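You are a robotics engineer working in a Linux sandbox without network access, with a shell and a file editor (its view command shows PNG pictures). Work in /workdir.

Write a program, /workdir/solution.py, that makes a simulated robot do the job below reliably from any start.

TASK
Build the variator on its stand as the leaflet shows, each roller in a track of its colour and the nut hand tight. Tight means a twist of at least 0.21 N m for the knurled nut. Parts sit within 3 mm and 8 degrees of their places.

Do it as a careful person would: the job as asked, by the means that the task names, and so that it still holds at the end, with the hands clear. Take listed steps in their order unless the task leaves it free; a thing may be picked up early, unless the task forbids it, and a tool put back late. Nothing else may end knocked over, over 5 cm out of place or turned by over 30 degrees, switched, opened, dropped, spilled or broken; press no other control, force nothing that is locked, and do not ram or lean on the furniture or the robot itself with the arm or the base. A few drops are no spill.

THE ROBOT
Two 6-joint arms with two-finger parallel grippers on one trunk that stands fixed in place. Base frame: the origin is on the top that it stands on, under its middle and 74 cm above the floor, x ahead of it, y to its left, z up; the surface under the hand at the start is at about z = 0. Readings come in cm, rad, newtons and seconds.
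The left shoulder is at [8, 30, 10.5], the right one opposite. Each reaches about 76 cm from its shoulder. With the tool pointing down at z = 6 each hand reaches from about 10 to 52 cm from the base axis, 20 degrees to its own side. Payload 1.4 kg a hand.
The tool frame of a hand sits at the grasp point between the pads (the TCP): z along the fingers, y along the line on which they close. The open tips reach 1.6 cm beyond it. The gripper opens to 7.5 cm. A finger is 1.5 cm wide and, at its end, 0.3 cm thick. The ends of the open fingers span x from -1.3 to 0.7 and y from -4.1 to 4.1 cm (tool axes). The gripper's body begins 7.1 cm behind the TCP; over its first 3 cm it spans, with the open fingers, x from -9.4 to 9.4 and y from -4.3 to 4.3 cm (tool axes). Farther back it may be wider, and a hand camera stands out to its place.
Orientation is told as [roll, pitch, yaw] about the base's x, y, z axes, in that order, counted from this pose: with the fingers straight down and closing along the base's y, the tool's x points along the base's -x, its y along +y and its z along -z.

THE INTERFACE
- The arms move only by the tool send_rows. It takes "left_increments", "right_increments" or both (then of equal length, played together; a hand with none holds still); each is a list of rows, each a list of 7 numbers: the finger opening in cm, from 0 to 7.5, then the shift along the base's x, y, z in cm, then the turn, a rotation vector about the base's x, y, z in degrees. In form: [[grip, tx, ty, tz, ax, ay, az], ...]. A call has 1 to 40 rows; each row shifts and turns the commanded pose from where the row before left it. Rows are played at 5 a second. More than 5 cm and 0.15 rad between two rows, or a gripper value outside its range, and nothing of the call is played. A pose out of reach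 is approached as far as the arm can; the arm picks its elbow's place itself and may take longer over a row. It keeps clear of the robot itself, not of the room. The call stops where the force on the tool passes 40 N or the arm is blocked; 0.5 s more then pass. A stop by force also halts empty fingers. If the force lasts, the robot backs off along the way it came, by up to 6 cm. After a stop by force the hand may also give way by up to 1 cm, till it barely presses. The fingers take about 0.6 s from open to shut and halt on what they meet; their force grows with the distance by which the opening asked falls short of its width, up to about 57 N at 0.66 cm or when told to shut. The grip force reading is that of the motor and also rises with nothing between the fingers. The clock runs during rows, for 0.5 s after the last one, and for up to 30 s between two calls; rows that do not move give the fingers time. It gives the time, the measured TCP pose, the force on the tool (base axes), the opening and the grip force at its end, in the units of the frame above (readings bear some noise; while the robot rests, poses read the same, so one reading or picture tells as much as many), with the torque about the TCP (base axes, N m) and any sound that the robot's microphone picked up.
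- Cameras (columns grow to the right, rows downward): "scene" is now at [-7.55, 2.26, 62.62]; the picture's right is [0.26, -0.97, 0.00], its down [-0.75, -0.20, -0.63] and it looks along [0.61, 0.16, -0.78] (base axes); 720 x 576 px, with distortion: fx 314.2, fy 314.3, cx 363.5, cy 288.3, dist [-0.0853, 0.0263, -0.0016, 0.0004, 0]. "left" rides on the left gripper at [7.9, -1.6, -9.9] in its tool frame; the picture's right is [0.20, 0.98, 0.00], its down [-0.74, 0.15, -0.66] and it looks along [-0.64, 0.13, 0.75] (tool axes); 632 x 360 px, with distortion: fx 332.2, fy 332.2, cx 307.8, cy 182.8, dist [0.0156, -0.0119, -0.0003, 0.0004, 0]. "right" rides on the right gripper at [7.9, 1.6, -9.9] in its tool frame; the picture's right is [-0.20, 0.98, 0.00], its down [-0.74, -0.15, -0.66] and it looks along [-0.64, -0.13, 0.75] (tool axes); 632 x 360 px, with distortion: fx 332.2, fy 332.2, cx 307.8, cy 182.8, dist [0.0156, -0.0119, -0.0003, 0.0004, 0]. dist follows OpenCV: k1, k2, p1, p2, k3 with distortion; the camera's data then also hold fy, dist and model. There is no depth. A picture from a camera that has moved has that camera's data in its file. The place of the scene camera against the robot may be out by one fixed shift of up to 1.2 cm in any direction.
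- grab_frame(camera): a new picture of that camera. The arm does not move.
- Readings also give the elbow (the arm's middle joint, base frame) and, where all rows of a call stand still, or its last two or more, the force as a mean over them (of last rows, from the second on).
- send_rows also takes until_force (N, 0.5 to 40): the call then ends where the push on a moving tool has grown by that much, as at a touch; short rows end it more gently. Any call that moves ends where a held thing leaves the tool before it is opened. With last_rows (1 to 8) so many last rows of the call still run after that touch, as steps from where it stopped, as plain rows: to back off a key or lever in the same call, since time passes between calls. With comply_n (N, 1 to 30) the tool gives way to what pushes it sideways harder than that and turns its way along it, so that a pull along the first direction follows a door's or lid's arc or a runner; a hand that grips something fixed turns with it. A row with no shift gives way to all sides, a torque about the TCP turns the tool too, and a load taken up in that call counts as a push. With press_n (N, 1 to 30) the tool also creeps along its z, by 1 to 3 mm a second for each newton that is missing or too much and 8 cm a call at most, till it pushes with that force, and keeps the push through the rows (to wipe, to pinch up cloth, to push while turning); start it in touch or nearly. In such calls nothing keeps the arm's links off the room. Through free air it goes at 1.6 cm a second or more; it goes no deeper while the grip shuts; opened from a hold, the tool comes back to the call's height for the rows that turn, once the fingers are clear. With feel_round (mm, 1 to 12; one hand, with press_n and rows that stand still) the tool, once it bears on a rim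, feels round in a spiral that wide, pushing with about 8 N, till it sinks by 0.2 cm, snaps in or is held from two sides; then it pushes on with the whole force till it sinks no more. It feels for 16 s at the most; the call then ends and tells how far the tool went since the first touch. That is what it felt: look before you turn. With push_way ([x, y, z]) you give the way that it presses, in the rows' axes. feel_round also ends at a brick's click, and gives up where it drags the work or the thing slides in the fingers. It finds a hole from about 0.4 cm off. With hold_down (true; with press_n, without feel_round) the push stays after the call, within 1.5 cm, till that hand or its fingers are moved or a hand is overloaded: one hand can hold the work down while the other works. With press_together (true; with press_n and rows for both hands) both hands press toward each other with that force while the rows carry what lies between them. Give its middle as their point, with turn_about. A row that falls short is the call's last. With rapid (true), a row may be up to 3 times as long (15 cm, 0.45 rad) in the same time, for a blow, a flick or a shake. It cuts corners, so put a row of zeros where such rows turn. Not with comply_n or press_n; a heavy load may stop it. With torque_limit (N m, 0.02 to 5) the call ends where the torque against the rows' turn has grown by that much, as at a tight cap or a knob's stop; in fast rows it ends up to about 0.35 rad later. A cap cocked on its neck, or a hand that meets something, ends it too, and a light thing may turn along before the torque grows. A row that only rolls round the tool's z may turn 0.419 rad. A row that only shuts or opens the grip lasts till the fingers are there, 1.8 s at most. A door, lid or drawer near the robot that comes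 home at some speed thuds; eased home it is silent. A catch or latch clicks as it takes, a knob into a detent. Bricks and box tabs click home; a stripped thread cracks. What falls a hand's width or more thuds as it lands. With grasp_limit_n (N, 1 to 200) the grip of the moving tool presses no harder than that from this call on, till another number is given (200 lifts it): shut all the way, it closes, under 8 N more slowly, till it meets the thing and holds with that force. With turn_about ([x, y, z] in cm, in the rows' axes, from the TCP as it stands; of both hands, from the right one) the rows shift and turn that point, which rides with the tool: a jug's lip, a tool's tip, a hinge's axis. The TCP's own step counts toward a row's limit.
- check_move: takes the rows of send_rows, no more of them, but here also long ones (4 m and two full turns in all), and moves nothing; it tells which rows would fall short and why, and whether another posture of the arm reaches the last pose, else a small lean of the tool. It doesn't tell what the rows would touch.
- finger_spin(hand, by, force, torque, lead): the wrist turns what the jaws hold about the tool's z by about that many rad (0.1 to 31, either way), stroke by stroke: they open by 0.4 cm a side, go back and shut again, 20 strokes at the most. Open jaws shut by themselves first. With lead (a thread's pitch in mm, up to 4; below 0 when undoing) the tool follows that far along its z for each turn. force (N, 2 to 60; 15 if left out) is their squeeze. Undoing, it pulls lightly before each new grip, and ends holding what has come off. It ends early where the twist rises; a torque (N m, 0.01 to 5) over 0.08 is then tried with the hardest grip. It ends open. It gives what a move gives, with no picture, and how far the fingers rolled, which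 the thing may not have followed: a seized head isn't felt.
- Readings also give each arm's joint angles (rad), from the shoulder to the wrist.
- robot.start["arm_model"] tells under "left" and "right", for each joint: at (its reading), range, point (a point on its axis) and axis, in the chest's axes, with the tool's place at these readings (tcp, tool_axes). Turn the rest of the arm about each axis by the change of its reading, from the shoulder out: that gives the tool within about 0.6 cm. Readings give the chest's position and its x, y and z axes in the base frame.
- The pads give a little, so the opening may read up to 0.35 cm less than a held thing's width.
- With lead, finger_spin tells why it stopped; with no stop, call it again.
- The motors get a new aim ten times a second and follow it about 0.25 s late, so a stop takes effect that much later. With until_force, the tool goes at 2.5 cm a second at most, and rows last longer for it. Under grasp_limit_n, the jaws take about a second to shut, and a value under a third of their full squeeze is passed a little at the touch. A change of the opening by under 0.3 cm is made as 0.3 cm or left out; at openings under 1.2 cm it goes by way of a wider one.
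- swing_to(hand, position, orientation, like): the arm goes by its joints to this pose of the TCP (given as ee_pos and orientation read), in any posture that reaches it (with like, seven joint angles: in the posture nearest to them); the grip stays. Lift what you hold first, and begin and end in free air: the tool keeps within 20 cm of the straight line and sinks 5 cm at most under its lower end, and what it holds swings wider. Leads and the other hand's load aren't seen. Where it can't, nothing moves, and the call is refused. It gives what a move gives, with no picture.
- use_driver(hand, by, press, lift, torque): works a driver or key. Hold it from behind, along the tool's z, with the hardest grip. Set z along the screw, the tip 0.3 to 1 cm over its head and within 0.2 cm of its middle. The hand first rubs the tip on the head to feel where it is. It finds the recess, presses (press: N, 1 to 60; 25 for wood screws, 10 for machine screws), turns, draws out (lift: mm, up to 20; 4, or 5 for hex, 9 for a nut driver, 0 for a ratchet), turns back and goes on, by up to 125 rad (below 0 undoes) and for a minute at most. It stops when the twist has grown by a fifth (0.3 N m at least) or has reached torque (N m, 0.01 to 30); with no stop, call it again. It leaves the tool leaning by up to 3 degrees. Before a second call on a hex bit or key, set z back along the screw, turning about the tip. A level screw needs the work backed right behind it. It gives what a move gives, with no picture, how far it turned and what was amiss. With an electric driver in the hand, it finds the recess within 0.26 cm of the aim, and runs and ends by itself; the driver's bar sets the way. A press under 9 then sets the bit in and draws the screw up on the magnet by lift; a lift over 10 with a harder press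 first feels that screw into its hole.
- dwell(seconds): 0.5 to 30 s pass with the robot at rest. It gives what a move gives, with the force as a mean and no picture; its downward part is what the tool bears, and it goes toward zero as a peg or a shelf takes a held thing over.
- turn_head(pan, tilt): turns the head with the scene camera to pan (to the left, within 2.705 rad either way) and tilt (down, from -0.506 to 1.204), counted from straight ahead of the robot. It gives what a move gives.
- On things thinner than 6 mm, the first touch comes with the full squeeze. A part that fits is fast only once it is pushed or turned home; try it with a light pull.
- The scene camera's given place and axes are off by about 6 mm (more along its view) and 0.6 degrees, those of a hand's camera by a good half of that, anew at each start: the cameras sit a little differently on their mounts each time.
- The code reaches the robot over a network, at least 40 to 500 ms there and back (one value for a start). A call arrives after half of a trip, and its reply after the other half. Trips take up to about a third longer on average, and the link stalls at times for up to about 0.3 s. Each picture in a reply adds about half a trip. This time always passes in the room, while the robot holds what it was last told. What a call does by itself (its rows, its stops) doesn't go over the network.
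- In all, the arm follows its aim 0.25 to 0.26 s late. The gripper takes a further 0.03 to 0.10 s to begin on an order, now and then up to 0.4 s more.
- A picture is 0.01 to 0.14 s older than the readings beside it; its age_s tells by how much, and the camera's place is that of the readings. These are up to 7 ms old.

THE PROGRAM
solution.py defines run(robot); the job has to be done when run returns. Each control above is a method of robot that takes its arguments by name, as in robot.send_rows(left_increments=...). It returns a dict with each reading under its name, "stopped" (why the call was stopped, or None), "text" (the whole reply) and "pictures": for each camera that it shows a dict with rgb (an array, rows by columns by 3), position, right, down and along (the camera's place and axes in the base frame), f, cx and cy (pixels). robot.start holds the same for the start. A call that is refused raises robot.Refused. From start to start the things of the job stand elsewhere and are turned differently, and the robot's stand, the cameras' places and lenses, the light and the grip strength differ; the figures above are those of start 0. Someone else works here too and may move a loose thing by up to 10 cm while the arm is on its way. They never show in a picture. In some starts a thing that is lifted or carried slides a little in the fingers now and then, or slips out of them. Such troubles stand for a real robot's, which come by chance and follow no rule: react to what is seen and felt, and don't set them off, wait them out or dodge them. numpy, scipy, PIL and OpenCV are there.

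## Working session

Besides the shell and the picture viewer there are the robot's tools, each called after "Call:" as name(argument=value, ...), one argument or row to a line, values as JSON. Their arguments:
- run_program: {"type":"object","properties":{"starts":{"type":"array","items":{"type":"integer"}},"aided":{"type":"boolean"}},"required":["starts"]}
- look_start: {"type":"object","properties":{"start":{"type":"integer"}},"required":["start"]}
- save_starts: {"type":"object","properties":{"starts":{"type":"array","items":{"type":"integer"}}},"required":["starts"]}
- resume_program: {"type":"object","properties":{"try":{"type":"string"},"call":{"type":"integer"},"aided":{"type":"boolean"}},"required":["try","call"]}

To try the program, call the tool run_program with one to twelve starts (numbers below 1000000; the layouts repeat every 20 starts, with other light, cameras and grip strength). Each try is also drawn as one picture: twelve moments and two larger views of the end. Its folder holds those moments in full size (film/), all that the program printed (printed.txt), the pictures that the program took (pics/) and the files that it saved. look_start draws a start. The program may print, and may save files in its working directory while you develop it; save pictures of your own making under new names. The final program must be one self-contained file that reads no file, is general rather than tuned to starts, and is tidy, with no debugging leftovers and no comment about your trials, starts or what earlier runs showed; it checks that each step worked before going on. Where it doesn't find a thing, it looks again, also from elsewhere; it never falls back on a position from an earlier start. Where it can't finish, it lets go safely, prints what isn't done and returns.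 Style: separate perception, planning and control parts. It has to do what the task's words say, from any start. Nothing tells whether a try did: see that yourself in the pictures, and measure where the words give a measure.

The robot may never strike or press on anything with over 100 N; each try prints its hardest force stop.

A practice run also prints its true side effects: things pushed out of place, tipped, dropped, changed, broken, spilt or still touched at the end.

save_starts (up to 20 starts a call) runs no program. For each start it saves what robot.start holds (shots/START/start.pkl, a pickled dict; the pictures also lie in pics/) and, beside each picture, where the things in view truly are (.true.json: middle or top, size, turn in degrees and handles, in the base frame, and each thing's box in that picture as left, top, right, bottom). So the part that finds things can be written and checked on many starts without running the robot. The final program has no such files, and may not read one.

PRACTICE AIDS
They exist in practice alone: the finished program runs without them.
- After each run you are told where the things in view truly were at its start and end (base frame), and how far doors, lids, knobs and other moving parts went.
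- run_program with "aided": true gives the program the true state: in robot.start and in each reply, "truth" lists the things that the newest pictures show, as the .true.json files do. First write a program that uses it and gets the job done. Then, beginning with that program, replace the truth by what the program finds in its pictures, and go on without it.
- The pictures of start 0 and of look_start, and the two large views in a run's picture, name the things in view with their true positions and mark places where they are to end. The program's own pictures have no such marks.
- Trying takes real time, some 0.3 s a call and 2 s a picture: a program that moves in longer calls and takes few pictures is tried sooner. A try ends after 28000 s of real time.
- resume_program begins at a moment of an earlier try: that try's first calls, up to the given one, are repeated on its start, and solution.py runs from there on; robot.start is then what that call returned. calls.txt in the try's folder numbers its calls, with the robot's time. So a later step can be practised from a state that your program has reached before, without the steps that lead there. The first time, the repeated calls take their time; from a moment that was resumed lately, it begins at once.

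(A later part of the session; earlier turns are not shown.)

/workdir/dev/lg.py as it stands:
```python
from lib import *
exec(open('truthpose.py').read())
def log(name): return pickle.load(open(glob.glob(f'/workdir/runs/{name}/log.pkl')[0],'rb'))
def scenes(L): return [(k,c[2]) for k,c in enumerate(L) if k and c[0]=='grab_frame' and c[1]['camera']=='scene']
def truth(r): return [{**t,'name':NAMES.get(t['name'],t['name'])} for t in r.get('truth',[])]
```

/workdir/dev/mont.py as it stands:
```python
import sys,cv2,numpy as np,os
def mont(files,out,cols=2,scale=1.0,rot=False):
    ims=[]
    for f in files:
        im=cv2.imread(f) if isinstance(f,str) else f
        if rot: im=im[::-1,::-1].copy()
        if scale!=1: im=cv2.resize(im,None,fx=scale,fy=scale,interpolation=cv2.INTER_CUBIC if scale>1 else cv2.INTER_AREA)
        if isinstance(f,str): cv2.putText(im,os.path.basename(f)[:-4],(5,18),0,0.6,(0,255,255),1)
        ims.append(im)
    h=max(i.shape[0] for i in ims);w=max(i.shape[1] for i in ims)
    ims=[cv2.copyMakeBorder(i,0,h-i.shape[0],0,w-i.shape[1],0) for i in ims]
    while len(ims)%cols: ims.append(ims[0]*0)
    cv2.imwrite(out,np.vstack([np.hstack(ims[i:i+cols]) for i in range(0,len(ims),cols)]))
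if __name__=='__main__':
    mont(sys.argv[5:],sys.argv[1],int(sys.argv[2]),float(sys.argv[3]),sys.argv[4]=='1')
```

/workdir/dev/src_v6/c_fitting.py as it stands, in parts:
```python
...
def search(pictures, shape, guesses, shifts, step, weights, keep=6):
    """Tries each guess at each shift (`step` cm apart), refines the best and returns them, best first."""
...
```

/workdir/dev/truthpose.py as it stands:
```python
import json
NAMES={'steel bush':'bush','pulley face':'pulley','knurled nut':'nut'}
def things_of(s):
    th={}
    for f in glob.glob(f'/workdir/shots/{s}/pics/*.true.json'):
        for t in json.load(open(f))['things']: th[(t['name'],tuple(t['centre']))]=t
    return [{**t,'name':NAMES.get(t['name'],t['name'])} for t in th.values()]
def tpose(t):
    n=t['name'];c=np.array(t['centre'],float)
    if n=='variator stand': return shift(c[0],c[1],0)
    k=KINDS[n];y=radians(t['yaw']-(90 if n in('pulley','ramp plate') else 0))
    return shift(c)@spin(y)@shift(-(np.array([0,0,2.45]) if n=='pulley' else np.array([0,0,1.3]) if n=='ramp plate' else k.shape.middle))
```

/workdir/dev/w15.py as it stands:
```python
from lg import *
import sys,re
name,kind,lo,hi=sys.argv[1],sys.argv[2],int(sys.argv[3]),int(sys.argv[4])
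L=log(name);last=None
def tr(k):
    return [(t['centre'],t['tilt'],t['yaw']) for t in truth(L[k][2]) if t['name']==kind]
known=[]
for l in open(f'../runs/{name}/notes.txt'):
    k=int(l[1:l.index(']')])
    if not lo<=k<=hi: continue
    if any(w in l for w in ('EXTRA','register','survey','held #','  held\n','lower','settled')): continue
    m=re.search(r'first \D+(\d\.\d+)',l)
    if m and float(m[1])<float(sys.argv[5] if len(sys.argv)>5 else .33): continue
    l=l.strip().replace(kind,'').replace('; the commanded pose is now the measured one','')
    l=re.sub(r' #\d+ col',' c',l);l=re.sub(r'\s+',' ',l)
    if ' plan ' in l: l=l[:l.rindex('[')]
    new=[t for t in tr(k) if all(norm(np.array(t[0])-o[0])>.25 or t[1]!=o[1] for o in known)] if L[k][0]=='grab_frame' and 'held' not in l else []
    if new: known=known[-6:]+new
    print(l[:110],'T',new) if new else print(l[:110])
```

Call:
run_program(
  starts=[77,71,117,111,119,100,101,102,103,104,105,106],
  aided=true,
)

```text
start 77: the program ran to its end; ended at 2904 s after 766 calls; force stops 0; side effects: none; picture: runs/022_start77/film.png
truly, at the start (base frame, cm): variator stand middle [26.3, 7.1, 4.6], turned -91.0 degrees; steel bush middle [25.3, 24.0, 2.9], turned 99.0 degrees; pulley face middle [41.9, 27.7, 3.9], turned -88.0 degrees; ramp plate middle [23.6, 40.7, 2.2], turned -171.0 degrees; red roller middle [45.5, -9.0, 1.9], turned 0.0 degrees; blue roller middle [38.5, -9.0, 1.9], turned 0.0 degrees; red roller middle [45.5, -16.0, 1.9], turned 0.0 degrees; blue roller middle [38.5, -16.0, 1.9], turned 0.0 degrees; red roller middle [45.5, -23.0, 1.9], turned 0.0 degrees; blue roller middle [38.5, -23.0, 1.9], turned 0.0 degrees; slide piece middle [41.5, -27.3, 1.7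], turned 25.0 degrees; slide piece middle [31.5, -30.3, 1.7], turned 9.0 degrees; slide piece middle [21.8, -19.6, 1.7], turned 14.0 degrees; knurled nut middle [21.3, -28.1, 1.7], turned 144.0 degrees; pulley parts board middle [35.2, 32.0, 1.8], turned -88.0 degrees; roller parts board middle [36.0, -17.5, 0.8], turned -90.0 degrees
truly, at the end (base frame, cm): variator stand middle [26.3, 7.1, 4.6], turned -91.0 degrees; pulley face middle [26.3, 7.1, 5.5], turned -149.0 degrees; ramp plate middle [26.3, 7.1, 7.0], turned 90.0 degrees; slide piece middle [24.2, 10.7, 7.4], turned 121.0 degrees; slide piece middle [30.4, 7.2, 7.4], turned 1.0 degrees; slide piece middle [24.3, 3.5, 7.4], turned -120.0 degrees; knurled nut middle [26.3, 7.1, 9.0], turned -158.0 degrees; pulley parts board middle [35.2, 32.0, 1.8], turned -88.0 degrees; roller parts board middle [36.0, -17.5, 0.8], turned -90.0 degrees
Again: the blue roller is not where it was.
Again: the left arm cannot reach that far.
Again: the slide piece is not where it was.
Again: the slide piece is not where it was.
Again: the slide piece is not where it was.
Again: the slide piece is not where it was.
Again: the slide piece is not where it was.
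solution.py:1908: RuntimeWarning: invalid value encountered in arccos
  note('  stroke', side, len(stroke), np.degrees(np.arccos(-stroke[0][2, 2])))  # DEBUG
The variator is built.
real 4667 cpu 1065 calls 767

start 71: the program ran to its end; ended at 1860 s after 628 calls; force stops 0; side effects: none; picture: runs/022_start71/film.png
truly, at the start (base frame, cm): variator stand middle [21.8, -9.0, 4.6], turned -87.0 degrees; steel bush middle [16.5, 12.5, 2.9], turned 139.0 degrees; pulley face middle [38.0, -2.4, 2.5], turned -177.0 degrees; ramp plate middle [17.6, 24.6, 2.2], turned -83.0 degrees; red roller middle [40.5, -24.0, 1.9], turned 0.0 degrees; blue roller middle [33.5, -24.0, 1.9], turned 0.0 degrees; red roller middle [40.5, -31.0, 1.9], turned 0.0 degrees; blue roller middle [33.5, -31.0, 1.9], turned 0.0 degrees; red roller middle [40.5, -38.0, 1.9], turned 0.0 degrees; blue roller middle [33.5, -38.0, 1.9], turned 0.0 degrees; slide piece middle [38.4, -33.9, 1.7], turned -112.0 degrees; slide piece middle [19.7, -28.4, 1.7], turned -73.0 degrees; slide piece middle [26.1, -32.4, 1.7], turned -70.0 degrees; roller parts board middle [31.0, -32.5, 0.8], turned -90.0 degrees; pulley parts board middle [29.3, 16.3, 1.8], turned -89.0 degrees; variator leaflet middle [57.8, -11.1, 13.3], turned -90.0 degrees
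truly, at the end (base frame, cm): variator stand middle [21.8, -9.0, 4.6], turned -87.0 degrees; pulley face middle [21.8, -9.0, 5.5], turned -158.0 degrees; ramp plate middle [21.8, -9.0, 7.0], turned -39.0 degrees; red roller middle [19.3, -10.0, 5.2], turned 22.0 degrees; red roller middle [22.1, -6.3, 5.2], turned 82.0 degrees; slide piece middle [20.3, -5.2, 7.4], turned 112.0 degrees; slide piece middle [25.9, -9.6, 7.4], turned -8.0 degrees; slide piece middle [19.2, -12.2, 7.4], turned -128.0 degrees; knurled nut middle [21.8, -9.0, 9.0], turned -98.0 degrees; variator leaflet middle [57.8, -11.1, 13.3], turned -90.0 degrees; roller parts board middle [31.0, -32.5, 0.8], turned -90.0 degrees; new brake pad middle [25.0, 43.5, 4.4], turned -90.0 degrees; pulley parts board middle [29.3, 16.3, 1.8], turned -89.0 degrees
Again: the left arm stopped: stopped in row 5 (left hand): the held thing left the tool; the commanded pose is now the measured one.
Again: the left arm fell short.
Again: the slide piece is not where it was.
Again: the slide piece is not where it was.
The variator is built.
real 3486 cpu 548 calls 629

start 117: the program ran to its end; ended at 2631 s after 690 calls; force stops 0; side effects: none; picture: runs/022_start117/film.png
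truly, at the start (base frame, cm): variator stand middle [26.3, 7.1, 4.6], turned -91.0 degrees; steel bush middle [25.3, 24.0, 2.9], turned 99.0 degrees; pulley face middle [41.9, 27.7, 3.9], turned -88.0 degrees; ramp plate middle [23.6, 40.7, 2.2], turned -171.0 degrees; red roller middle [45.5, -9.0, 1.9], turned 0.0 degrees; blue roller middle [38.5, -9.0, 1.9], turned 0.0 degrees; red roller middle [45.5, -16.0, 1.9], turned 0.0 degrees; blue roller middle [38.5, -16.0, 1.9], turned 0.0 degrees; red roller middle [45.5, -23.0, 1.9], turned 0.0 degrees; blue roller middle [38.5, -23.0, 1.9], turned 0.0 degrees; slide piece middle [41.5, -27.3, 1.7], turned 25.0 degrees; slide piece middle [31.5, -30.3, 1.7], turned 9.0 degrees; slide piece middle [21.8, -19.6, 1.7], turned 14.0 degrees; knurled nut middle [21.3, -28.1, 1.7], turned 144.0 degrees; pulley parts board middle [35.2, 32.0, 1.8], turned -88.0 degrees; roller parts board middle [36.0, -17.5, 0.8], turned -90.0 degrees
truly, at the end (base frame, cm): variator stand middle [26.3, 7.1, 4.6], turned -91.0 degrees; pulley face middle [26.3, 7.1, 5.5], turned -151.0 degrees; ramp plate middle [26.3, 7.1, 7.0], turned 89.0 degrees; slide piece middle [30.5, 7.1, 7.4], turned 0.0 degrees; slide piece middle [24.3, 10.8, 7.4], turned 119.0 degrees; slide piece middle [21.7, -18.9, 1.7], turned 16.0 degrees; knurled nut middle [21.3, -28.1, 1.7], turned 144.0 degrees; pulley parts board middle [35.2, 32.0, 1.8], turned -88.0 degrees; roller parts board middle [36.0, -17.5, 0.8], turned -90.0 degrees
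Again: the slide piece is not where it was.
Again: the slide piece is not where it was.
Again: the slide piece is not where it was.
Again: the slide piece is not where it was.
Again: the slide piece is not where it was.
Again: the slide piece is not where it was.
Again: the slide piece is not where it was.
Again: the slide piece is not where it was.
Again: the slide piece is not where it was.
Again: the slide piece is not where it was.
Not done: the slide piece could not be fitted. Still to be fitted: 1 x slide piece, 1 x nut.
real 4421 cpu 1283 calls 691

start 111: the program ran to its end; ended at 3160 s after 866 calls; force stops 0; side effects: none; picture: runs/022_start111/film.png
truly, at the start (base frame, cm): variator stand middle [21.8, -9.0, 4.6], turned -87.0 degrees; steel bush middle [16.5, 12.5, 2.9], turned 139.0 degrees; pulley face middle [38.0, -2.4, 2.5], turned -177.0 degrees; ramp plate middle [17.6, 24.6, 2.2], turned -83.0 degrees; red roller middle [40.5, -24.0, 1.9], turned 0.0 degrees; blue roller middle [33.5, -24.0, 1.9], turned 0.0 degrees; red roller middle [40.5, -31.0, 1.9], turned 0.0 degrees; blue roller middle [33.5, -31.0, 1.9], turned 0.0 degrees; red roller middle [40.5, -38.0, 1.9], turned 0.0 degrees; blue roller middle [33.5, -38.0, 1.9], turned 0.0 degrees; slide piece middle [38.4, -33.9, 1.7], turned -112.0 degrees; slide piece middle [19.7, -28.4, 1.7], turned -73.0 degrees; slide piece middle [26.1, -32.4, 1.7], turned -70.0 degrees; roller parts board middle [31.0, -32.5, 0.8], turned -90.0 degrees; pulley parts board middle [29.3, 16.3, 1.8], turned -89.0 degrees; variator leaflet middle [57.8, -11.1, 13.3], turned -90.0 degrees
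truly, at the end (base frame, cm): variator stand middle [21.8, -9.0, 4.6], turned -87.0 degrees; pulley face middle [21.8, -9.0, 5.5], turned -159.0 degrees; ramp plate middle [21.9, -8.9, 7.0], turned -39.0 degrees; blue roller middle [19.5, -7.2, 5.2], turned 142.0 degrees; slide piece middle [19.3, -12.2, 7.4], turned -129.0 degrees; slide piece middle [19.6, -29.8, 1.5], turned 100.0 degrees; slide piece middle [25.9, -9.6, 7.4], turned -9.0 degrees; knurled nut middle [18.1, -40.6, 1.7], turned 40.0 degrees; variator leaflet middle [57.8, -11.1, 13.3], turned -90.0 degrees; roller parts board middle [31.0, -32.5, 0.8], turned -90.0 degrees; new brake pad middle [25.0, 43.5, 4.4], turned -90.0 degrees; pulley parts board middle [29.3, 16.3, 1.8], turned -89.0 degrees
Again: the pulley is not where it was.
Again: the pulley is not where it was.
Again: the left arm fell short.
Again: the slide piece is not where it was.
Again: the fingers missed the slide piece.
Again: the fingers missed the slide piece.
Again: the slide piece is not where it was.
Again: the slide piece is not where it was.
Again: the slide piece is not where it was.
Again: the fingers missed the slide piece.
Again: the slide piece is not where it was.
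Again: the slide piece is not where it was.
Again: the slide piece is not where it was.
Not done: the slide piece could not be fitted. Still to be fitted: 1 x slide piece, 1 x nut.
real 5079 cpu 1439 calls 867

start 119: the program ran to its end; ended at 1329 s after 562 calls; force stops 0; side effects: none; picture: runs/022_start119/film.png
truly, at the start (base frame, cm): variator stand middle [27.1, -2.7, 4.6], turned -86.0 degrees; steel bush middle [22.7, 13.3, 2.9], turned 73.0 degrees; pulley face middle [43.7, 8.9, 3.4], turned -80.0 degrees; ramp plate middle [33.0, 35.7, 2.0], turned -163.0 degrees; red roller middle [45.1, -20.9, 1.9], turned -5.0 degrees; blue roller middle [38.1, -20.3, 1.9], turned -5.0 degrees; red roller middle [44.4, -27.9, 1.9], turned -5.0 degrees; blue roller middle [37.4, -27.3, 1.9], turned -5.0 degrees; red roller middle [43.7, -34.9, 1.9], turned -5.0 degrees; blue roller middle [36.8, -34.2, 1.9], turned -5.0 degrees; slide piece middle [33.5, -24.6, 1.7], turned -42.0 degrees; slide piece middle [28.2, -18.4, 1.7], turned 124.0 degrees; slide piece middle [22.2, -38.2, 1.7], turned -14.0 degrees; knurled nut middle [21.3, -30.1, 1.7], turned -14.0 degrees; roller parts board middle [34.8, -28.5, 0.8], turned -95.0 degrees; pulley parts board middle [36.0, 21.5, 1.8], turned -90.0 degrees
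truly, at the end (base frame, cm): variator stand middle [27.1, -2.7, 4.6], turned -86.0 degrees; pulley face middle [27.0, -2.7, 5.5], turned -100.0 degrees; ramp plate middle [27.0, -2.8, 7.0], turned 139.0 degrees; slide piece middle [29.7, 0.4, 7.4], turned 50.0 degrees; slide piece middle [22.9, -2.0, 7.4], turned 170.0 degrees; slide piece middle [28.4, -6.6, 7.4], turned -70.0 degrees; knurled nut middle [27.1, -2.7, 9.0], turned 45.0 degrees; pulley parts board middle [36.0, 21.5, 1.8], turned -90.0 degrees; roller parts board middle [34.8, -28.5, 0.8], turned -95.0 degrees; new brake pad middle [30.0, 48.5, 4.4], turned -90.0 degrees
The variator is built.
real 2542 cpu 242 calls 563

start 100: the program ran to its end; ended at 1517 s after 621 calls; force stops 0; side effects: none; picture: runs/022_start100/film.png
truly, at the start (base frame, cm): variator stand middle [25.8, 12.2, 4.6], turned -86.0 degrees; steel bush middle [24.3, 33.2, 2.9], turned -179.0 degrees; pulley face middle [35.7, 33.9, 3.9], turned -90.0 degrees; ramp plate middle [14.7, 42.6, 2.2], turned 30.0 degrees; red roller middle [39.5, -6.9, 1.9], turned -2.0 degrees; blue roller middle [32.5, -6.6, 1.9], turned -2.0 degrees; red roller middle [39.2, -13.9, 1.9], turned -2.0 degrees; blue roller middle [32.2, -13.6, 1.9], turned -2.0 degrees; red roller middle [38.9, -20.9, 1.9], turned -2.0 degrees; blue roller middle [31.9, -20.6, 1.9], turned -2.0 degrees; slide piece middle [21.7, -2.1, 1.7], turned 19.0 degrees; slide piece middle [16.4, -6.8, 1.7], turned 126.0 degrees; slide piece middle [24.6, -12.8, 1.7], turned -124.0 degrees; knurled nut middle [21.0, -18.2, 1.7], turned -92.0 degrees; pulley parts board middle [29.2, 38.4, 1.8], turned -90.0 degrees; roller parts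 board middle [29.6, -15.0, 0.8], turned -92.0 degrees
truly, at the end (base frame, cm): variator stand middle [25.8, 12.2, 4.6], turned -86.0 degrees; pulley face middle [25.8, 12.2, 5.5], turned -148.0 degrees; ramp plate middle [25.8, 12.2, 7.0], turned -28.0 degrees; slide piece middle [29.9, 12.3, 7.4], turned 2.0 degrees; slide piece middle [23.6, 15.7, 7.4], turned 122.0 degrees; slide piece middle [23.8, 8.5, 7.4], turned -118.0 degrees; knurled nut middle [25.8, 12.2, 9.0], turned 30.0 degrees; variator leaflet middle [57.3, 12.5, 13.3], turned -92.0 degrees; pulley parts board middle [29.2, 38.4, 1.8], turned -90.0 degrees
Again: the ramp plate is not seen in its seat.
Again: the ramp plate is not seen in its seat.
The variator is built.
real 2903 cpu 323 calls 622

start 101: the program ran to its end; ended at 1330 s after 561 calls; force stops 0; side effects: none; picture: runs/022_start101/film.png
truly, at the start (base frame, cm): variator stand middle [27.6, -7.2, 4.6], turned -88.0 degrees; steel bush middle [22.4, 12.9, 2.9], turned -138.0 degrees; pulley face middle [43.6, 5.7, 3.5], turned -88.0 degrees; ramp plate middle [25.2, 30.1, 2.0], turned -39.0 degrees; red roller middle [45.5, -24.0, 1.9], turned 0.0 degrees; blue roller middle [38.5, -24.0, 1.9], turned 0.0 degrees; red roller middle [45.5, -31.0, 1.9], turned 0.0 degrees; blue roller middle [38.5, -31.0, 1.9], turned 0.0 degrees; red roller middle [45.5, -38.0, 1.9], turned 0.0 degrees; blue roller middle [38.5, -38.0, 1.9], turned 0.0 degrees; slide piece middle [33.1, -36.7, 1.7], turned 52.0 degrees; slide piece middle [27.8, -28.9, 1.7], turned 46.0 degrees; slide piece middle [27.4, -35.0, 1.7], turned 165.0 degrees; knurled nut middle [30.3, -42.5, 1.7], turned 64.0 degrees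; roller parts board middle [36.0, -32.5, 0.8], turned -90.0 degrees; pulley parts board middle [36.0, 16.5, 1.8], turned -90.0 degrees
truly, at the end (base frame, cm): variator stand middle [27.6, -7.1, 4.6], turned -88.0 degrees; steel bush middle [27.5, -7.1, 5.0], turned -170.0 degrees; pulley face middle [27.5, -7.1, 5.5], turned -109.0 degrees; ramp plate middle [27.6, -7.1, 7.0], turned -110.0 degrees; blue roller middle [24.8, -7.6, 5.2], turned 11.0 degrees; red roller middle [25.7, -4.9, 5.2], turned 131.0 degrees; slide piece middle [23.7, -5.7, 7.4], turned 161.0 degrees; slide piece middle [30.7, -4.4, 7.4], turned 41.0 degrees; slide piece middle [28.3, -11.2, 7.4], turned -79.0 degrees; knurled nut middle [27.6, -7.1, 9.0], turned -157.0 degrees; roller parts board middle [36.0, -32.5, 0.8], turned -90.0 degrees; new brake pad middle [30.0, 43.5, 4.4], turned -90.0 degrees; pulley parts board middle [36.0, 16.5, 1.8], turned -90.0 degrees; new brake pad middle [30.0, 48.5, 4.4], turned -90.0 degrees
The variator is built.
real 2622 cpu 261 calls 562

start 102: the program ran to its end; ended at 1406 s after 587 calls; force stops 0; side effects: none; picture: runs/022_start102/film.png
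truly, at the start (base frame, cm): variator stand middle [26.3, 6.7, 4.6], turned -86.0 degrees; steel bush middle [21.0, 28.2, 2.9], turned -83.0 degrees; pulley face middle [37.0, 27.1, 3.5], turned -46.0 degrees; ramp plate middle [33.2, 46.3, 2.0], turned 29.0 degrees; red roller middle [45.5, -9.0, 1.9], turned 0.0 degrees; blue roller middle [38.5, -9.0, 1.9], turned 0.0 degrees; red roller middle [45.5, -16.0, 1.9], turned 0.0 degrees; blue roller middle [38.5, -16.0, 1.9], turned 0.0 degrees; red roller middle [45.5, -23.0, 1.9], turned 0.0 degrees; blue roller middle [38.5, -23.0, 1.9], turned 0.0 degrees; slide piece middle [34.5, -17.3, 1.7], turned 37.0 degrees; slide piece middle [29.6, -8.5, 1.7], turned -107.0 degrees; slide piece middle [15.1, -16.7, 0.8], turned 101.0 degrees; knurled nut middle [23.9, -20.1, 1.7], turned 169.0 degrees; pulley parts board middle [36.0, 31.5, 1.8], turned -90.0 degrees; roller parts board middle [36.0, -17.5, 0.8], turned -90.0 degrees
truly, at the end (base frame, cm): variator stand middle [26.3, 6.7, 4.6], turned -86.0 degrees; pulley face middle [26.2, 6.7, 5.5], turned -90.0 degrees; ramp plate middle [26.3, 6.6, 7.0], turned -91.0 degrees; slide piece middle [28.3, 10.2, 7.4], turned 60.0 degrees; slide piece middle [28.3, 3.0, 7.4], turned -60.0 degrees; slide piece middle [22.0, 6.7, 7.4], turned 180.0 degrees; knurled nut middle [26.3, 6.7, 9.0], turned -78.0 degrees; roller parts board middle [36.0, -17.5, 0.8], turned -90.0 degrees; pulley parts board middle [36.0, 31.5, 1.8], turned -90.0 degrees
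The variator is built.
real 2643 cpu 249 calls 588

start 103: the program ran to its end; ended at 1441 s after 543 calls; force stops 0; side effects: none; picture: runs/022_start103/film.png
truly, at the start (base frame, cm): variator stand middle [24.9, 12.0, 4.6], turned -93.0 degrees; steel bush middle [26.0, 29.8, 2.9], turned 167.0 degrees; pulley face middle [37.5, 32.0, 3.9], turned -90.0 degrees; ramp plate middle [15.3, 41.3, 2.0], turned 163.0 degrees; red roller middle [40.5, -4.0, 1.9], turned 0.0 degrees; blue roller middle [33.5, -4.0, 1.9], turned 0.0 degrees; red roller middle [40.5, -11.0, 1.9], turned 0.0 degrees; blue roller middle [33.5, -11.0, 1.9], turned 0.0 degrees; red roller middle [40.5, -18.0, 1.9], turned 0.0 degrees; blue roller middle [33.5, -18.0, 1.9], turned 0.0 degrees; slide piece middle [29.2, -0.5, 1.7], turned -47.0 degrees; slide piece middle [16.0, -3.9, 1.7], turned 129.0 degrees; slide piece middle [24.9, -19.2, 1.7], turned -18.0 degrees; knurled nut middle [20.5, -15.2, 1.7], turned 33.0 degrees; pulley parts board middle [31.0, 36.5, 1.8], turned -90.0 degrees; roller parts board middle [31.0, -12.5, 0.8], turned -90.0 degrees
truly, at the end (base frame, cm): variator stand middle [24.9, 12.0, 4.6], turned -93.0 degrees; pulley face middle [24.9, 12.1, 5.5], turned -148.0 degrees; ramp plate middle [25.0, 12.1, 7.0], turned -29.0 degrees; slide piece middle [29.1, 12.2, 7.4], turned 1.0 degrees; slide piece middle [22.9, 8.4, 7.4], turned -118.0 degrees; slide piece middle [22.7, 15.6, 7.4], turned 122.0 degrees; knurled nut middle [24.9, 12.0, 9.0], turned 145.0 degrees; variator leaflet middle [57.4, 12.6, 13.3], turned -88.0 degrees; pulley parts board middle [31.0, 36.5, 1.8], turned -90.0 degrees
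The variator is built.
real 2661 cpu 243 calls 544

start 104: the program ran to its end; ended at 1394 s after 585 calls; force stops 0; side effects: none; picture: runs/022_start104/film.png
truly, at the start (base frame, cm): variator stand middle [28.5, 7.0, 4.6], turned -90.0 degrees; steel bush middle [25.0, 28.0, 2.9], turned 94.0 degrees; pulley face middle [39.9, 24.4, 3.6], turned 80.0 degrees; ramp plate middle [22.3, 38.8, 2.2], turned -59.0 degrees; red roller middle [45.5, -9.0, 1.9], turned 0.0 degrees; blue roller middle [38.5, -9.0, 1.9], turned 0.0 degrees; red roller middle [45.5, -16.0, 1.9], turned 0.0 degrees; blue roller middle [38.5, -16.0, 1.9], turned 0.0 degrees; red roller middle [45.5, -23.0, 1.9], turned 0.0 degrees; blue roller middle [38.5, -23.0, 1.9], turned 0.0 degrees; slide piece middle [52.7, -27.5, 0.8], turned 100.0 degrees; slide piece middle [30.8, -36.4, 0.8], turned -49.0 degrees; slide piece middle [25.3, -25.3, 1.7], turned 35.0 degrees; knurled nut middle [20.6, -16.1, 1.7], turned -42.0 degrees; pulley parts board middle [35.8, 33.9, 1.8], turned -91.0 degrees; roller parts board middle [36.0, -17.5, 0.8], turned -90.0 degrees
truly, at the end (base frame, cm): variator stand middle [28.5, 7.0, 4.6], turned -90.0 degrees; pulley face middle [28.5, 6.9, 5.5], turned 26.0 degrees; ramp plate middle [28.5, 6.9, 7.0], turned 145.0 degrees; slide piece middle [30.3, 3.2, 7.4], turned -65.0 degrees; slide piece middle [30.9, 10.4, 7.4], turned 56.0 degrees; slide piece middle [24.5, 7.3, 7.4], turned 176.0 degrees; knurled nut middle [28.5, 7.0, 9.0], turned 59.0 degrees; roller parts board middle [36.0, -17.5, 0.8], turned -90.0 degrees; pulley parts board middle [35.8, 33.9, 1.8], turned -91.0 degrees
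Again: the left arm stopped: stopped in row 6 (left hand): the held thing left the tool; the commanded pose is now the measured one.
The variator is built.
real 2652 cpu 266 calls 586

start 105: the program ran to its end; ended at 1597 s after 584 calls; force stops 0; side effects: none; picture: runs/022_start105/film.png
truly, at the start (base frame, cm): variator stand middle [22.5, 11.5, 4.6], turned -87.0 degrees; steel bush middle [19.0, 28.0, 2.9], turned 105.0 degrees; pulley face middle [38.7, 10.0, 2.5], turned 95.0 degrees; ramp plate middle [20.7, 46.2, 2.2], turned -170.0 degrees; red roller middle [40.5, -4.0, 1.9], turned 0.0 degrees; blue roller middle [33.5, -4.0, 1.9], turned 0.0 degrees; red roller middle [40.5, -11.0, 1.9], turned 0.0 degrees; blue roller middle [33.5, -11.0, 1.9], turned 0.0 degrees; red roller middle [40.5, -18.0, 1.9], turned 0.0 degrees; blue roller middle [33.5, -18.0, 1.9], turned 0.0 degrees; slide piece middle [29.0, -12.5, 1.7], turned -2.0 degrees; slide piece middle [24.7, -3.2, 1.7], turned 45.0 degrees; slide piece middle [21.9, -14.2, 1.7], turned -132.0 degrees; knurled nut middle [16.0, -13.4, 1.7], turned -90.0 degrees; pulley parts board middle [28.6, 35.4, 1.8], turned -88.0 degrees; variator leaflet middle [57.4, 17.4, 13.3], turned -89.0 degrees
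truly, at the end (base frame, cm): variator stand middle [22.5, 11.5, 4.6], turned -87.0 degrees; pulley face middle [22.5, 11.6, 5.5], turned 99.0 degrees; ramp plate middle [22.4, 11.5, 7.0], turned 99.0 degrees; slide piece middle [26.6, 12.2, 7.4], turned 9.0 degrees; slide piece middle [19.9, 14.8, 7.4], turned 129.0 degrees; slide piece middle [21.0, 7.7, 7.4], turned -111.0 degrees; knurled nut middle [22.5, 11.5, 9.0], turned 29.0 degrees; variator leaflet middle [57.4, 17.4, 13.3], turned -89.0 degrees; pulley parts board middle [28.6, 35.4, 1.8], turned -88.0 degrees
The variator is built.
real 2874 cpu 252 calls 585

start 106: the program ran to its end; ended at 1507 s after 589 calls; force stops 0; side effects: none; picture: runs/022_start106/film.png
truly, at the start (base frame, cm): variator stand middle [28.5, 7.0, 4.6], turned -90.0 degrees; steel bush middle [22.3, 25.9, 2.9], turned -123.0 degrees; pulley face middle [39.1, 22.3, 3.5], turned -82.0 degrees; ramp plate middle [20.1, 36.9, 2.0], turned -102.0 degrees; red roller middle [45.5, -9.0, 1.9], turned 0.0 degrees; blue roller middle [38.5, -9.0, 1.9], turned 0.0 degrees; red roller middle [45.5, -16.0, 1.9], turned 0.0 degrees; blue roller middle [38.5, -16.0, 1.9], turned 0.0 degrees; red roller middle [45.5, -23.0, 1.9], turned 0.0 degrees; blue roller middle [38.5, -23.0, 1.9], turned 0.0 degrees; slide piece middle [39.1, -27.1, 1.7], turned -11.0 degrees; slide piece middle [30.3, -34.5, 0.8], turned -136.0 degrees; slide piece middle [18.5, -24.8, 0.6], turned -173.0 degrees; knurled nut middle [23.6, -18.9, 1.7], turned -57.0 degrees; pulley parts board middle [36.0, 31.5, 1.8], turned -90.0 degrees; roller parts board middle [36.0, -17.5, 0.8], turned -90.0 degrees
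truly, at the end (base frame, cm): variator stand middle [28.5, 7.0, 4.6], turned -90.0 degrees; pulley face middle [28.5, 7.0, 5.5], turned -95.0 degrees; ramp plate middle [28.5, 7.0, 7.0], turned 145.0 degrees; slide piece middle [30.9, 10.4, 7.4], turned 55.0 degrees; slide piece middle [30.2, 3.3, 7.4], turned -65.0 degrees; slide piece middle [24.4, 7.4, 7.4], turned 174.0 degrees; knurled nut middle [28.5, 7.0, 9.0], turned 67.0 degrees; pulley parts board middle [36.0, 31.5, 1.8], turned -90.0 degrees; roller parts board middle [36.0, -17.5, 0.8], turned -90.0 degrees; variator leaflet middle [62.2, 7.1, 13.3], turned -89.0 degrees
Again: the fingers missed the nut.
Again: the left arm fell short.
The variator is built.
real 2837 cpu 297 calls 590
```

```bash
cd /workdir/dev; for r in 117 111 77; do echo == $r; grep -E "twice slide|hover|plan slide|SETBACK" ../runs/022_start$r/notes.txt | awk -F'[][]' '$2>330' | sed -E 's/slide piece //; s/ +/ /g' | grep -B3 SETBACK | grep -v "^--" | cut -c1-95 | head -$([ $r = 117 ] && echo 16 || echo 44); done
```

```text
== 117
[455] twice 0.52 [ 20.76 -22.2 1.68] 69.87 -5.53 #146 col 1.00
[455] plan right None 0.59 lean [28. 37.] [42.97 9.94 0.06] [ 0.25 0.33 2.06 1.24 1.41 0.28 0.7
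[457] hover 0.2 [ 0.3 0.6 -0.01 -0.11 -0.05 2.89] #147 col 1.00
[457] SETBACK the is not where it was
[472] twice 0.51 [ 20.9 -22.47 1.38] 65.26 93.97 #159 col 1.00
[472] plan right None 0.5 lean [28. 34.5] [34.95 -7.98 0.96] [0.28 0.35 2.05 1.24 1.44 0.23 0.6
[474] hover 0.19 [ 0.21 0.79 -0.01 -0.09 -0.22 -1.23] #160 col 1.00
[474] SETBACK the is not where it was
[499] twice 0.51 [ 20.91 -22.46 1.41] 65.5 94.19 #177 col 1.00
[499] plan right None 0.51 lean [28. 34.5] [34.94 -7.97 0.97] [0.28 0.35 2.05 1.24 1.44 0.22 0.
[501] hover 0.19 [ 0.2 0.96 -0.01 -0.07 -0.37 -0.65] #178 col 1.00
[501] SETBACK the is not where it was
[530] twice 0.52 [ 20.75 -22.25 1.69] 69.62 -1.99 #199 col 1.00
[530] plan right None 0.58 lean [28. 37.] [42.97 9.95 0.05] [ 0.25 0.33 2.06 1.24 1.42 0.28 0.7
[532] hover 0.26 [ 0.33 -0.08 -0.06 -0.35 -0.18 0.92] #200 col 1.00
[532] SETBACK the is not where it was
== 111
[429] twice 0.58 [ 16.61 -29.92 1.42] 80.7 -35.08 #139 col 1.00
[429] plan right None 4.77 lean [33. 37.] [40.94 -4.13 0.13] [ 0. 0.26 2.24 1.25 1.55 0.02 0.57
[431] hover 0.21 [ 0.07 0.86 -0. 0.21 -0.07 -4.2 ] #140 col 1.00
[431] SETBACK the is not where it was
[445] twice 0.52 [ 16.67 -33.44 0.74] 98.88 5.85 #151 col 1.00
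[445] plan right None 15.77 lean [33. 33.] [ 23.64 -24.37 1.74] [-0.14 0.27 2.25 1.22 1.63 -0.1
[447] hover 0.45 [ 0.18 0.79 -0.06 0.38 2.03 1.01] #152 col 1.00
[450] SETBACK the fingers missed the slide piece
[463] plan right None 4.62 lean [33. 37.] [40.92 -4.16 0.16] [ 0.01 0.26 2.24 1.25 1.55 0.02 0.
[465] hover 0.43 [ 0.16 -0.02 -0.05 0.23 0.86 -0.07] #161 col 1.00
[470] SETBACK the fingers missed the slide piece
[520] twice 0.42 [ 16.53 -35.73 1.07] 90.0 -0.08 #194 col 0.99
[520] plan right None 14.73 lean [33. 33.] [ 31.26 -24.52 1.44] [-0.99 0.08 2.45 1.14 1.28 0.5 
[522] hover 0.19 [ 0.14 0.33 0.03 -0.28 -0.35 -1.62] #195 col 0.42
[522] SETBACK the is not where it was
[578] twice 0.6 [ 20.3 -29.78 1.42] 90.0 -61.92 #234 col 1.00
[578] plan right None 3.32 lean [33. 37.] [26.78 5.87 1.11] [ 0.78 0.06 2.43 1.1 1.94 -0.7 1.15
[580] hover 0.26 [ 0.06 0. 0.02 -0.72 -1.4 -0.44] #235 col 0.46
[580] SETBACK the is not where it was
[638] twice 0.6 [ 20.31 -29.81 1.42] 90.0 -27.96 #275 col 1.00
[638] plan right None 3.31 lean [33. 37.] [26.78 5.87 1.11] [ 0.78 0.06 2.43 1.1 1.94 -0.7 1.15
[640] hover 0.26 [ 0.01 0.01 0.06 -0.35 -0.35 -0.04] #276 col 0.44
[640] SETBACK the is not where it was
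[686] twice 0.42 [ 16.52 -35.52 1.33] 90.0 0.54 #308 col 1.00
[688] plan right None 3.36 lean [33. 37.] [40.94 -4.09 0.1 ] [-0. 0.24 2.24 1.28 1.57 -0.01 0.5
[690] hover 0.33 [ 0.24 -0.05 -0.04 0. 1.98 0.56] #310 col 1.00
[695] SETBACK the fingers missed the slide piece
[746] twice 0.39 [14.93 10.93 0.87] 61.35 -84.68 #345 col 1.00
[749] plan right None 4.41 lean [33. 37.] [40.95 -4.09 0.09] [-0.07 0.24 2.24 1.28 1.59 -0.04 0
[751] hover 0.25 [ 0.2 0.68 -0. -0.05 0.17 0.48] #347 col 1.00
[751] SETBACK the is not where it was
[808] twice 0.59 [ 20.25 -30.16 1.4 ] 90.0 37.03 #385 col 1.00
[808] plan right None 3.21 lean [33. 37.] [26.78 5.87 1.11] [ 0.8 0.02 2.47 1.09 1.96 -0.75 1.1
[810] hover 0.27 [ 0.03 0.07 0.09 -0.46 -0.28 -0.24] #386 col 0.44
[810] SETBACK the is not where it was
[862] twice 0.59 [ 20.21 -30.18 1.48] 90.0 158.9 #419 col 1.00
[862] plan right None 3.22 lean [33. 37.] [26.78 5.87 1.11] [ 0.8 0.01 2.47 1.09 1.96 -0.75 1.1
[864] hover 0.25 [ 0.06 0.07 0.05 -0.5 0.05 0.19] #420 col 0.42
[864] SETBACK the is not where it was
== 77
[449] twice 0.53 [ 21.84 -22.4 1.03] 65.73 93.08 #151 col 1.00
[449] plan right None 0.51 lean [28. 34.5] [34.94 -7.98 0.97] [0.28 0.36 2.04 1.22 1.44 0.23 0.
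[451] hover 0.2 [ 0.02 0.8 -0. -0.16 -0.22 -1.54] #152 col 1.00
[451] SETBACK the is not where it was
[480] twice 0.53 [ 21.89 -22.41 0.96] 66.11 92.5 #174 col 1.00
[480] plan right None 0.47 lean [28. 37.] [34.97 -7.97 0.94] [ 0.27 0.36 2.04 1.22 1.44 0.24 0.
[482] hover 0.22 [-0.03 0.92 -0.01 0.04 0.04 -1.6 ] #175 col 1.00
[482] SETBACK the is not where it was
[502] twice 0.54 [20.84 27.96 2.37] 62.39 92.42 #191 col 1.00
[502] plan left None 0.56 lean [28. 32.] [38.98 14.03 0.04] [ 0.08 0.26 2.11 1.28 1.55 0.07 0.4
[504] hover 0.28 [ 0.33 -0.49 -0.01 0.04 0.48 0.01] #192 col 1.00
[504] SETBACK the is not where it was
[528] twice 0.53 [21.48 28.82 1.44] 65.64 90.25 #211 col 1.00
[528] plan left None 0.54 lean [33. 29.5] [38.96 14.01 0.05] [ 0.07 0.39 2.05 1.3 1.57 0.02 0.4
[530] hover 0.29 [-0.12 -0.04 -0. 0.19 1. -0.7 ] #212 col 1.00
[530] SETBACK the is not where it was
[550] twice 0.54 [20.79 27.96 2.44] 63.03 91.77 #228 col 1.00
[550] plan left None 0.57 lean [33. 29.5] [39. 14.01 0.01] [ 0.09 0.35 2.07 1.33 1.54 0.06 0.47
[552] hover 0.23 [ 0.5 -0.71 -0.01 -0. 1.59 0.38] #229 col 1.00
[552] SETBACK the is not where it was
```

```bash
cd /workdir/dev; cat calls.py; cat harness.py | head -70; grep -E "first slide" ../runs/022_start117/notes.txt | awk -F'[][]' '$2>440 && $2<460' | cut -c1-100;  python w15.py 022_start111 "slide piece" 405 470 0.45 | cut -c1-170
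```

```text
from lg import *
import sys
L=log(sys.argv[1]);ims=[]
for k in eval('['+sys.argv[2]+']'):
    n,kw,r=L[k]
    if n=='grab_frame': ims.append(fitto(cv2.putText(Picture(r['pictures'][kw['camera']]).rgb[::(1 if kw['camera']=='scene' else -1),::(1 if kw['camera']=='scene' else -1),::-1].copy(),str(k),(5,20),0,.6,(0,255,255),2),632,360))
    else:
        s=[x for x in SIDES if x+'_increments' in kw][0]
        print(k,s,len(kw[s+'_increments']),'grip',kw[s+'_increments'][-1][0],r[s+'_ee_pos'],r[s+'_joint angles'],r[s+'_grip_width'],r[s+'_ft_force'],(r['stopped'] or '')[:60])
if ims: mont(ims,'../tmp/m.png',int(sys.argv[3]) if len(sys.argv)>3 else 2)


# ---------------- development harness
import pickle, os, time, traceback, sys
np.set_printoptions(precision=2, suppress=True, linewidth=220)
DEG = np.array([1, 1, 1, 57.3, 57.3, 57.3])
_LOG = []; _SHOW = []; _NOTES = []


def note(*a, show=None):
    _NOTES.append(' '.join(str(x) for x in [f"[{len(_LOG) - 1}]", *[round(float(x), 2) if isinstance(x, (float, np.floating)) else x for x in a], *([f'#{len(_SHOW)}', 'col %.2f' % colour_match([show[0]], *show[1][0])] if show and isinstance(show[1][0][0], Shape) else [])]))
    if OFFLINE is True: print(_NOTES[-1])
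    if show is not None:
        _SHOW.append((a[0], show[0], dict(show[0].screens), show[1], show[0].pose) if OFFLINE else None)


class Logged:
    def __init__(self, robot, past):
        self._r = robot; self._past = past; self.Refused = getattr(robot, 'Refused', RuntimeError)
        self.start = past[0] if past else robot.start
        _LOG.append(self.start)

    def __getattr__(self, name):
        def call(**kw):
            k = len(_LOG)
            if k < len(self._past):
                n, _, r = self._past[k]
                if n != name: raise EOFError(f'replay differs at {k}: {n} vs {name}')
            elif self._r is None: raise EOFError('end of log')
            else: r = getattr(self._r, name)(**kw)
            _LOG.append((name, kw, r))
            if r.get('stopped'): note('   STOPPED', name, r['stopped'])
            extra = [x for x in r if not x.startswith(('left_', 'right_', 'chest', 'head pan', 'left joints', 'right joints')) and x not in ('stopped', 'text', 'time', 'pictures', 'truth', 'taken') and r[x]]
            if extra: note('   EXTRA', name, {x: r[x] for x in extra})
            if not OFFLINE and name == 'grab_frame': open('notes.txt', 'w').write('\n'.join(_NOTES) + '\n')
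            return r
        return call


_real_run = run
OFFLINE = False


def run(robot):
    past = []
    if RESUME and robot.start.get('time', 1) != 0.0:
        past = pickle.load(open(f'/workdir/runs/{RESUME[0]}/log.pkl', 'rb'))[:RESUME[1] + 1]
    t = time.time(); c = time.process_time()
    try:
        _real_run(Logged(robot, past))
    except Exception:
        traceback.print_exc(file=sys.stdout)
    finally:
        pickle.dump(_LOG, open('log.pkl', 'wb')); open('notes.txt', 'w').write('\n'.join(_NOTES) + '\n')
        print('real', round(time.time() - t), 'cpu', round(time.process_time() - c), 'calls', len(_LOG))
[450]   first slide piece 0.41 [33.2  58.76  1.93] 88.03 #142 col 0.85
[450]   first slide piece 0.38 [29.49 59.29  2.09] 88.37 #143 col 0.93
[450]   first slide piece 0.34 [28.8  59.45  1.64] 92.89 #144 col 0.75
[453]   first slide piece 0.57 [ 20.08 -21.89   2.78] 59.97 #145 col 1.00
[406] held fits 0.56 0.57 [ 0.01 0. 0.1 0.14 0.26 -0.08] [-0.03 -0. 0.16 0.09 0.4 -0.08]
[408] held fits 0.6 0.59 [ 0.04 0. -0.01 -0.13 1.83 0.37] [ 0.02 0. -0.01 -0.06 0.41 0.26]
[410] held fits 0.61 0.61 [ 0.02 0.01 -0.06 -0.02 -0.9 0.18] [-0.02 0. -0. -0.06 -0.93 0.16]
[421] confirm 0.61 [ 0.09 0.05 0.01 0.12 0.23 -0.04] 4.06 c 1.00 T [([19.3, -12.2, 7.4], 0, -129.0), ([19.7, -28.4, 1.7], 0, -73.0), ([25.9, -9.6, 7.4], 0, -9.0)]
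[427] first 0.62 [ 16.64 -29.74 1.31] 82.08 c 1.00
[429] twice 0.58 [ 16.61 -29.92 1.42] 80.7 -35.08 c 1.00
[429] plan right None 4.77 lean [33. 37.] [40.94 -4.13 0.13] 
[431] hover 0.21 [ 0.07 0.86 -0. 0.21 -0.07 -4.2 ] c 1.00
[431] SETBACK the is not where it was
[435] first 0.51 [ 25.1 -13.7 4.99] 58.04 c 1.00
[437] twice 0.32 [ 25.35 -13.37 4.55] 90.0 -23.14 c 0.84
[443] first 0.62 [ 16.58 -32.78 1.62] 83.03 c 1.00
[445] twice 0.52 [ 16.67 -33.44 0.74] 98.88 5.85 c 1.00
[445] plan right None 15.77 lean [33. 33.] [ 23.64 -24.37 1.74] 
[447] hover 0.45 [ 0.18 0.79 -0.06 0.38 2.03 1.01] c 1.00
[449] at grip [-0.27 -0.02 0.95 -0.16 1.11 0.08]
[450] shut 0.0 [-0.39 -0.11 0.93 -0.49 2.03 0.42]
[450] SETBACK the fingers missed the 
[463] first 0.62 [ 16.63 -29.77 1.2 ] 83.67 c 1.00
[463] plan right None 4.62 lean [33. 37.] [40.92 -4.16 0.16] 
[465] hover 0.43 [ 0.16 -0.02 -0.05 0.23 0.86 -0.07] c 1.00
[469] at grip [-0.11 0.37 0.46 0.97 0.37 -0.57]
[470] shut 1.29 [-0.2 0.04 0.42 -0.07 0.5 -0.1 ]
[470] SETBACK the fingers missed the 
```

```bash
cd /workdir/dev; python calls.py 022_start111 "427,429,431,578" 2; cp ../tmp/m.png ../tmp/m1.png; python calls.py 022_start117 "453,455" 2; python - <<'E'
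import cv2,numpy as np
a,b=cv2.imread('/workdir/tmp/m1.png'),cv2.imread('/workdir/tmp/m.png')
cv2.imwrite('/workdir/tmp/m2.png',np.vstack([a,b]))
E
```

```text
(no output)
```

View /workdir/tmp/m2.png

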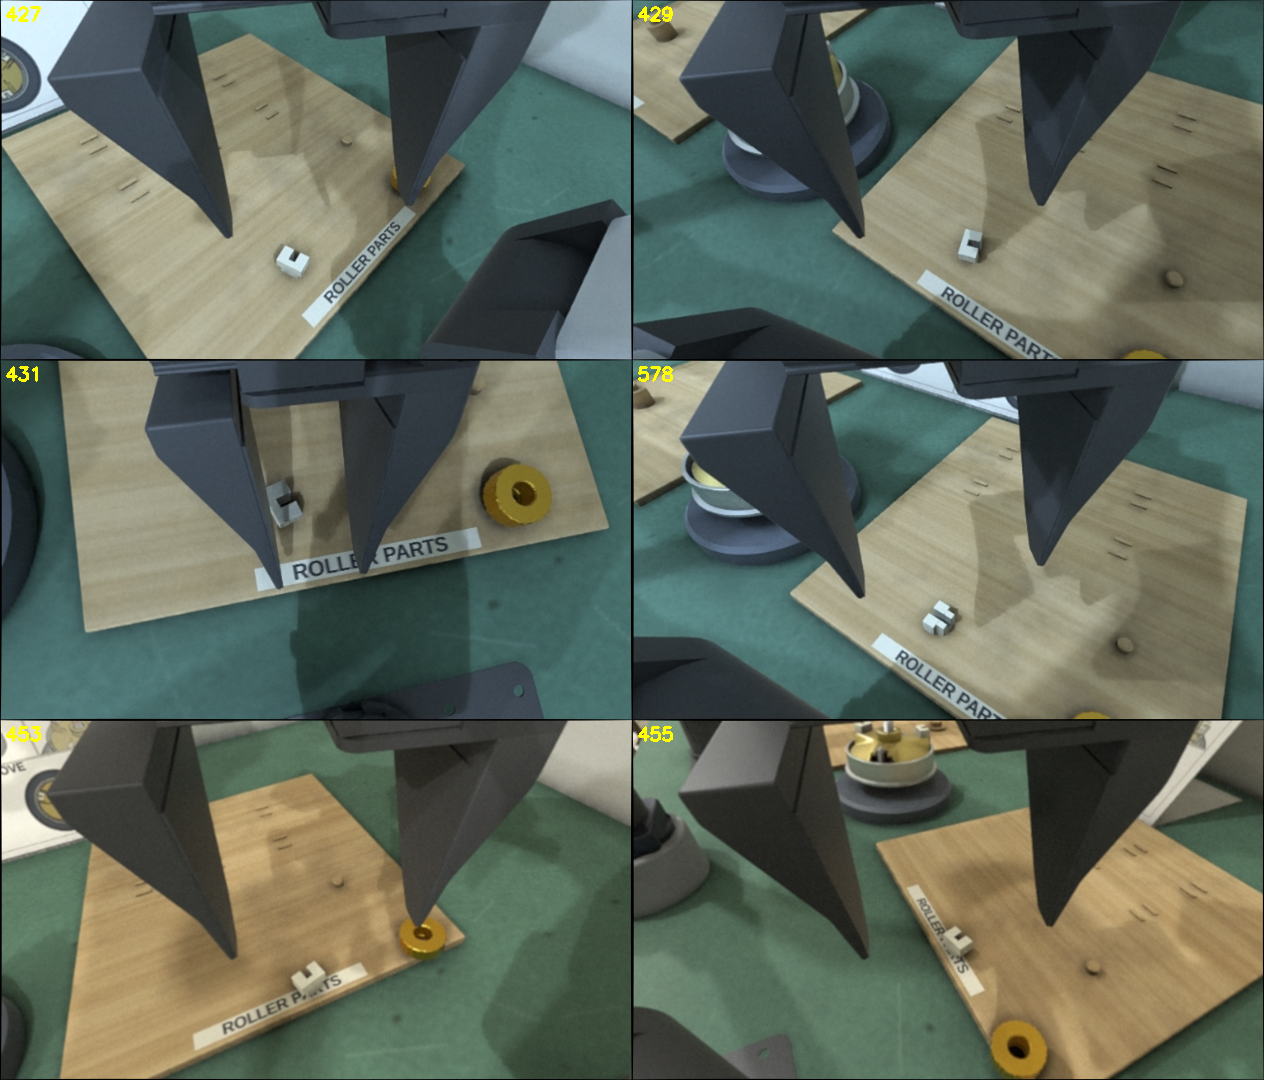

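```bash
cd /workdir/dev; cat > w20.py <<'E'
from lg import *
import sys,re,os,random
out=[]
for d in sorted(glob.glob('../runs/02[0-2]*')):
    name=os.path.basename(d)
    if not os.path.exists(d+'/log.pkl'): continue
    L=log(name); seen=set(); last=None
    for l in open(d+'/notes.txt'):
        k=int(l[1:l.index(']')])
        m=re.search(r'(first|twice) slide piece (\d\.\d+) \[([^\]]*)\] (\S+)',l)
        if not m or float(m[2])<0.4: continue
        pos=np.array(m[3].split(),float)
        key=(m[1],*np.round(pos/2.5))
        if key in seen or L[k][0]!='grab_frame': continue
        seen.add(key)
        cam=L[k][1]['camera']
        out.append(dict(name=name,call=k,pos=pos,score=float(m[2]),data=L[k][2]['pictures'][cam],truth=[t for t in truth(L[k][2]) if t['name']=='slide piece']))
print(len(out)); print([o['truth'] for o in out if o['truth']][0])
pickle.dump(out,open('../tmp/slides.pkl','wb'))
E
time python w20.py; cat lib.py | head -40
```

```text
413
[{'name': 'slide piece', 'centre': [38.4, -33.9, 1.7], 'size': [1.2, 1.9, 1.5], 'yaw': -112.0, 'tilt': 0, 'foot_top_z': [0.9, 2.4]}, {'name': 'slide piece', 'centre': [19.7, -28.4, 1.7], 'size': [1.2, 1.9, 1.5], 'yaw': -73.0, 'tilt': 0, 'foot_top_z': [0.9, 2.4]}, {'name': 'slide piece', 'centre': [26.1, -32.4, 1.7], 'size': [1.2, 1.9, 1.5], 'yaw': -70.0, 'tilt': 0, 'foot_top_z': [0.9, 2.4]}]
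import glob,pickle,os,time
for _f in sorted(glob.glob('/workdir/dev/src/*.py')): exec(compile(open(_f).read(),_f,'exec'))
from mont import mont
np.set_printoptions(precision=2,suppress=True,linewidth=200)
def overlay(pic,items,scale=3,pad=14,gamma=.8,crop=True,text=''):
    im=cv2.resize((255*(pic.rgb[...,::-1]/255.)**gamma).astype(np.uint8),None,fx=scale,fy=scale,interpolation=cv2.INTER_CUBIC);al=[]
    for (shape,pose),c in zip(items,[(255,0,255),(0,255,0),(255,255,0),(0,255,255)]*4):
        uv=pic.edges_of(shape,pose)[1];al.append(uv)
        for p in uv: cv2.circle(im,tuple(int(x) for x in np.round(((p+.5)*scale-.5)*16)),int(6*scale),c,-1,cv2.LINE_AA,4)
    al=np.vstack(al) if al else []
    if crop and len(al):
        lo=(np.maximum(al.min(0)-pad,0)*scale).astype(int);hi=((al.max(0)+pad)*scale).astype(int);im=im[lo[1]:hi[1],lo[0]:hi[0]]
    im=im[::-1,::-1].copy();cv2.putText(im,text,(3,14),0,.5,(0,255,255),1,cv2.LINE_AA)
    return im
def fitto(im,w,h):
    s=min(w/im.shape[1],h/im.shape[0]);return cv2.resize(im,None,fx=s,fy=s,interpolation=cv2.INTER_AREA)
real	0m7.178s
user	0m3.067s
sys	0m3.118s
```

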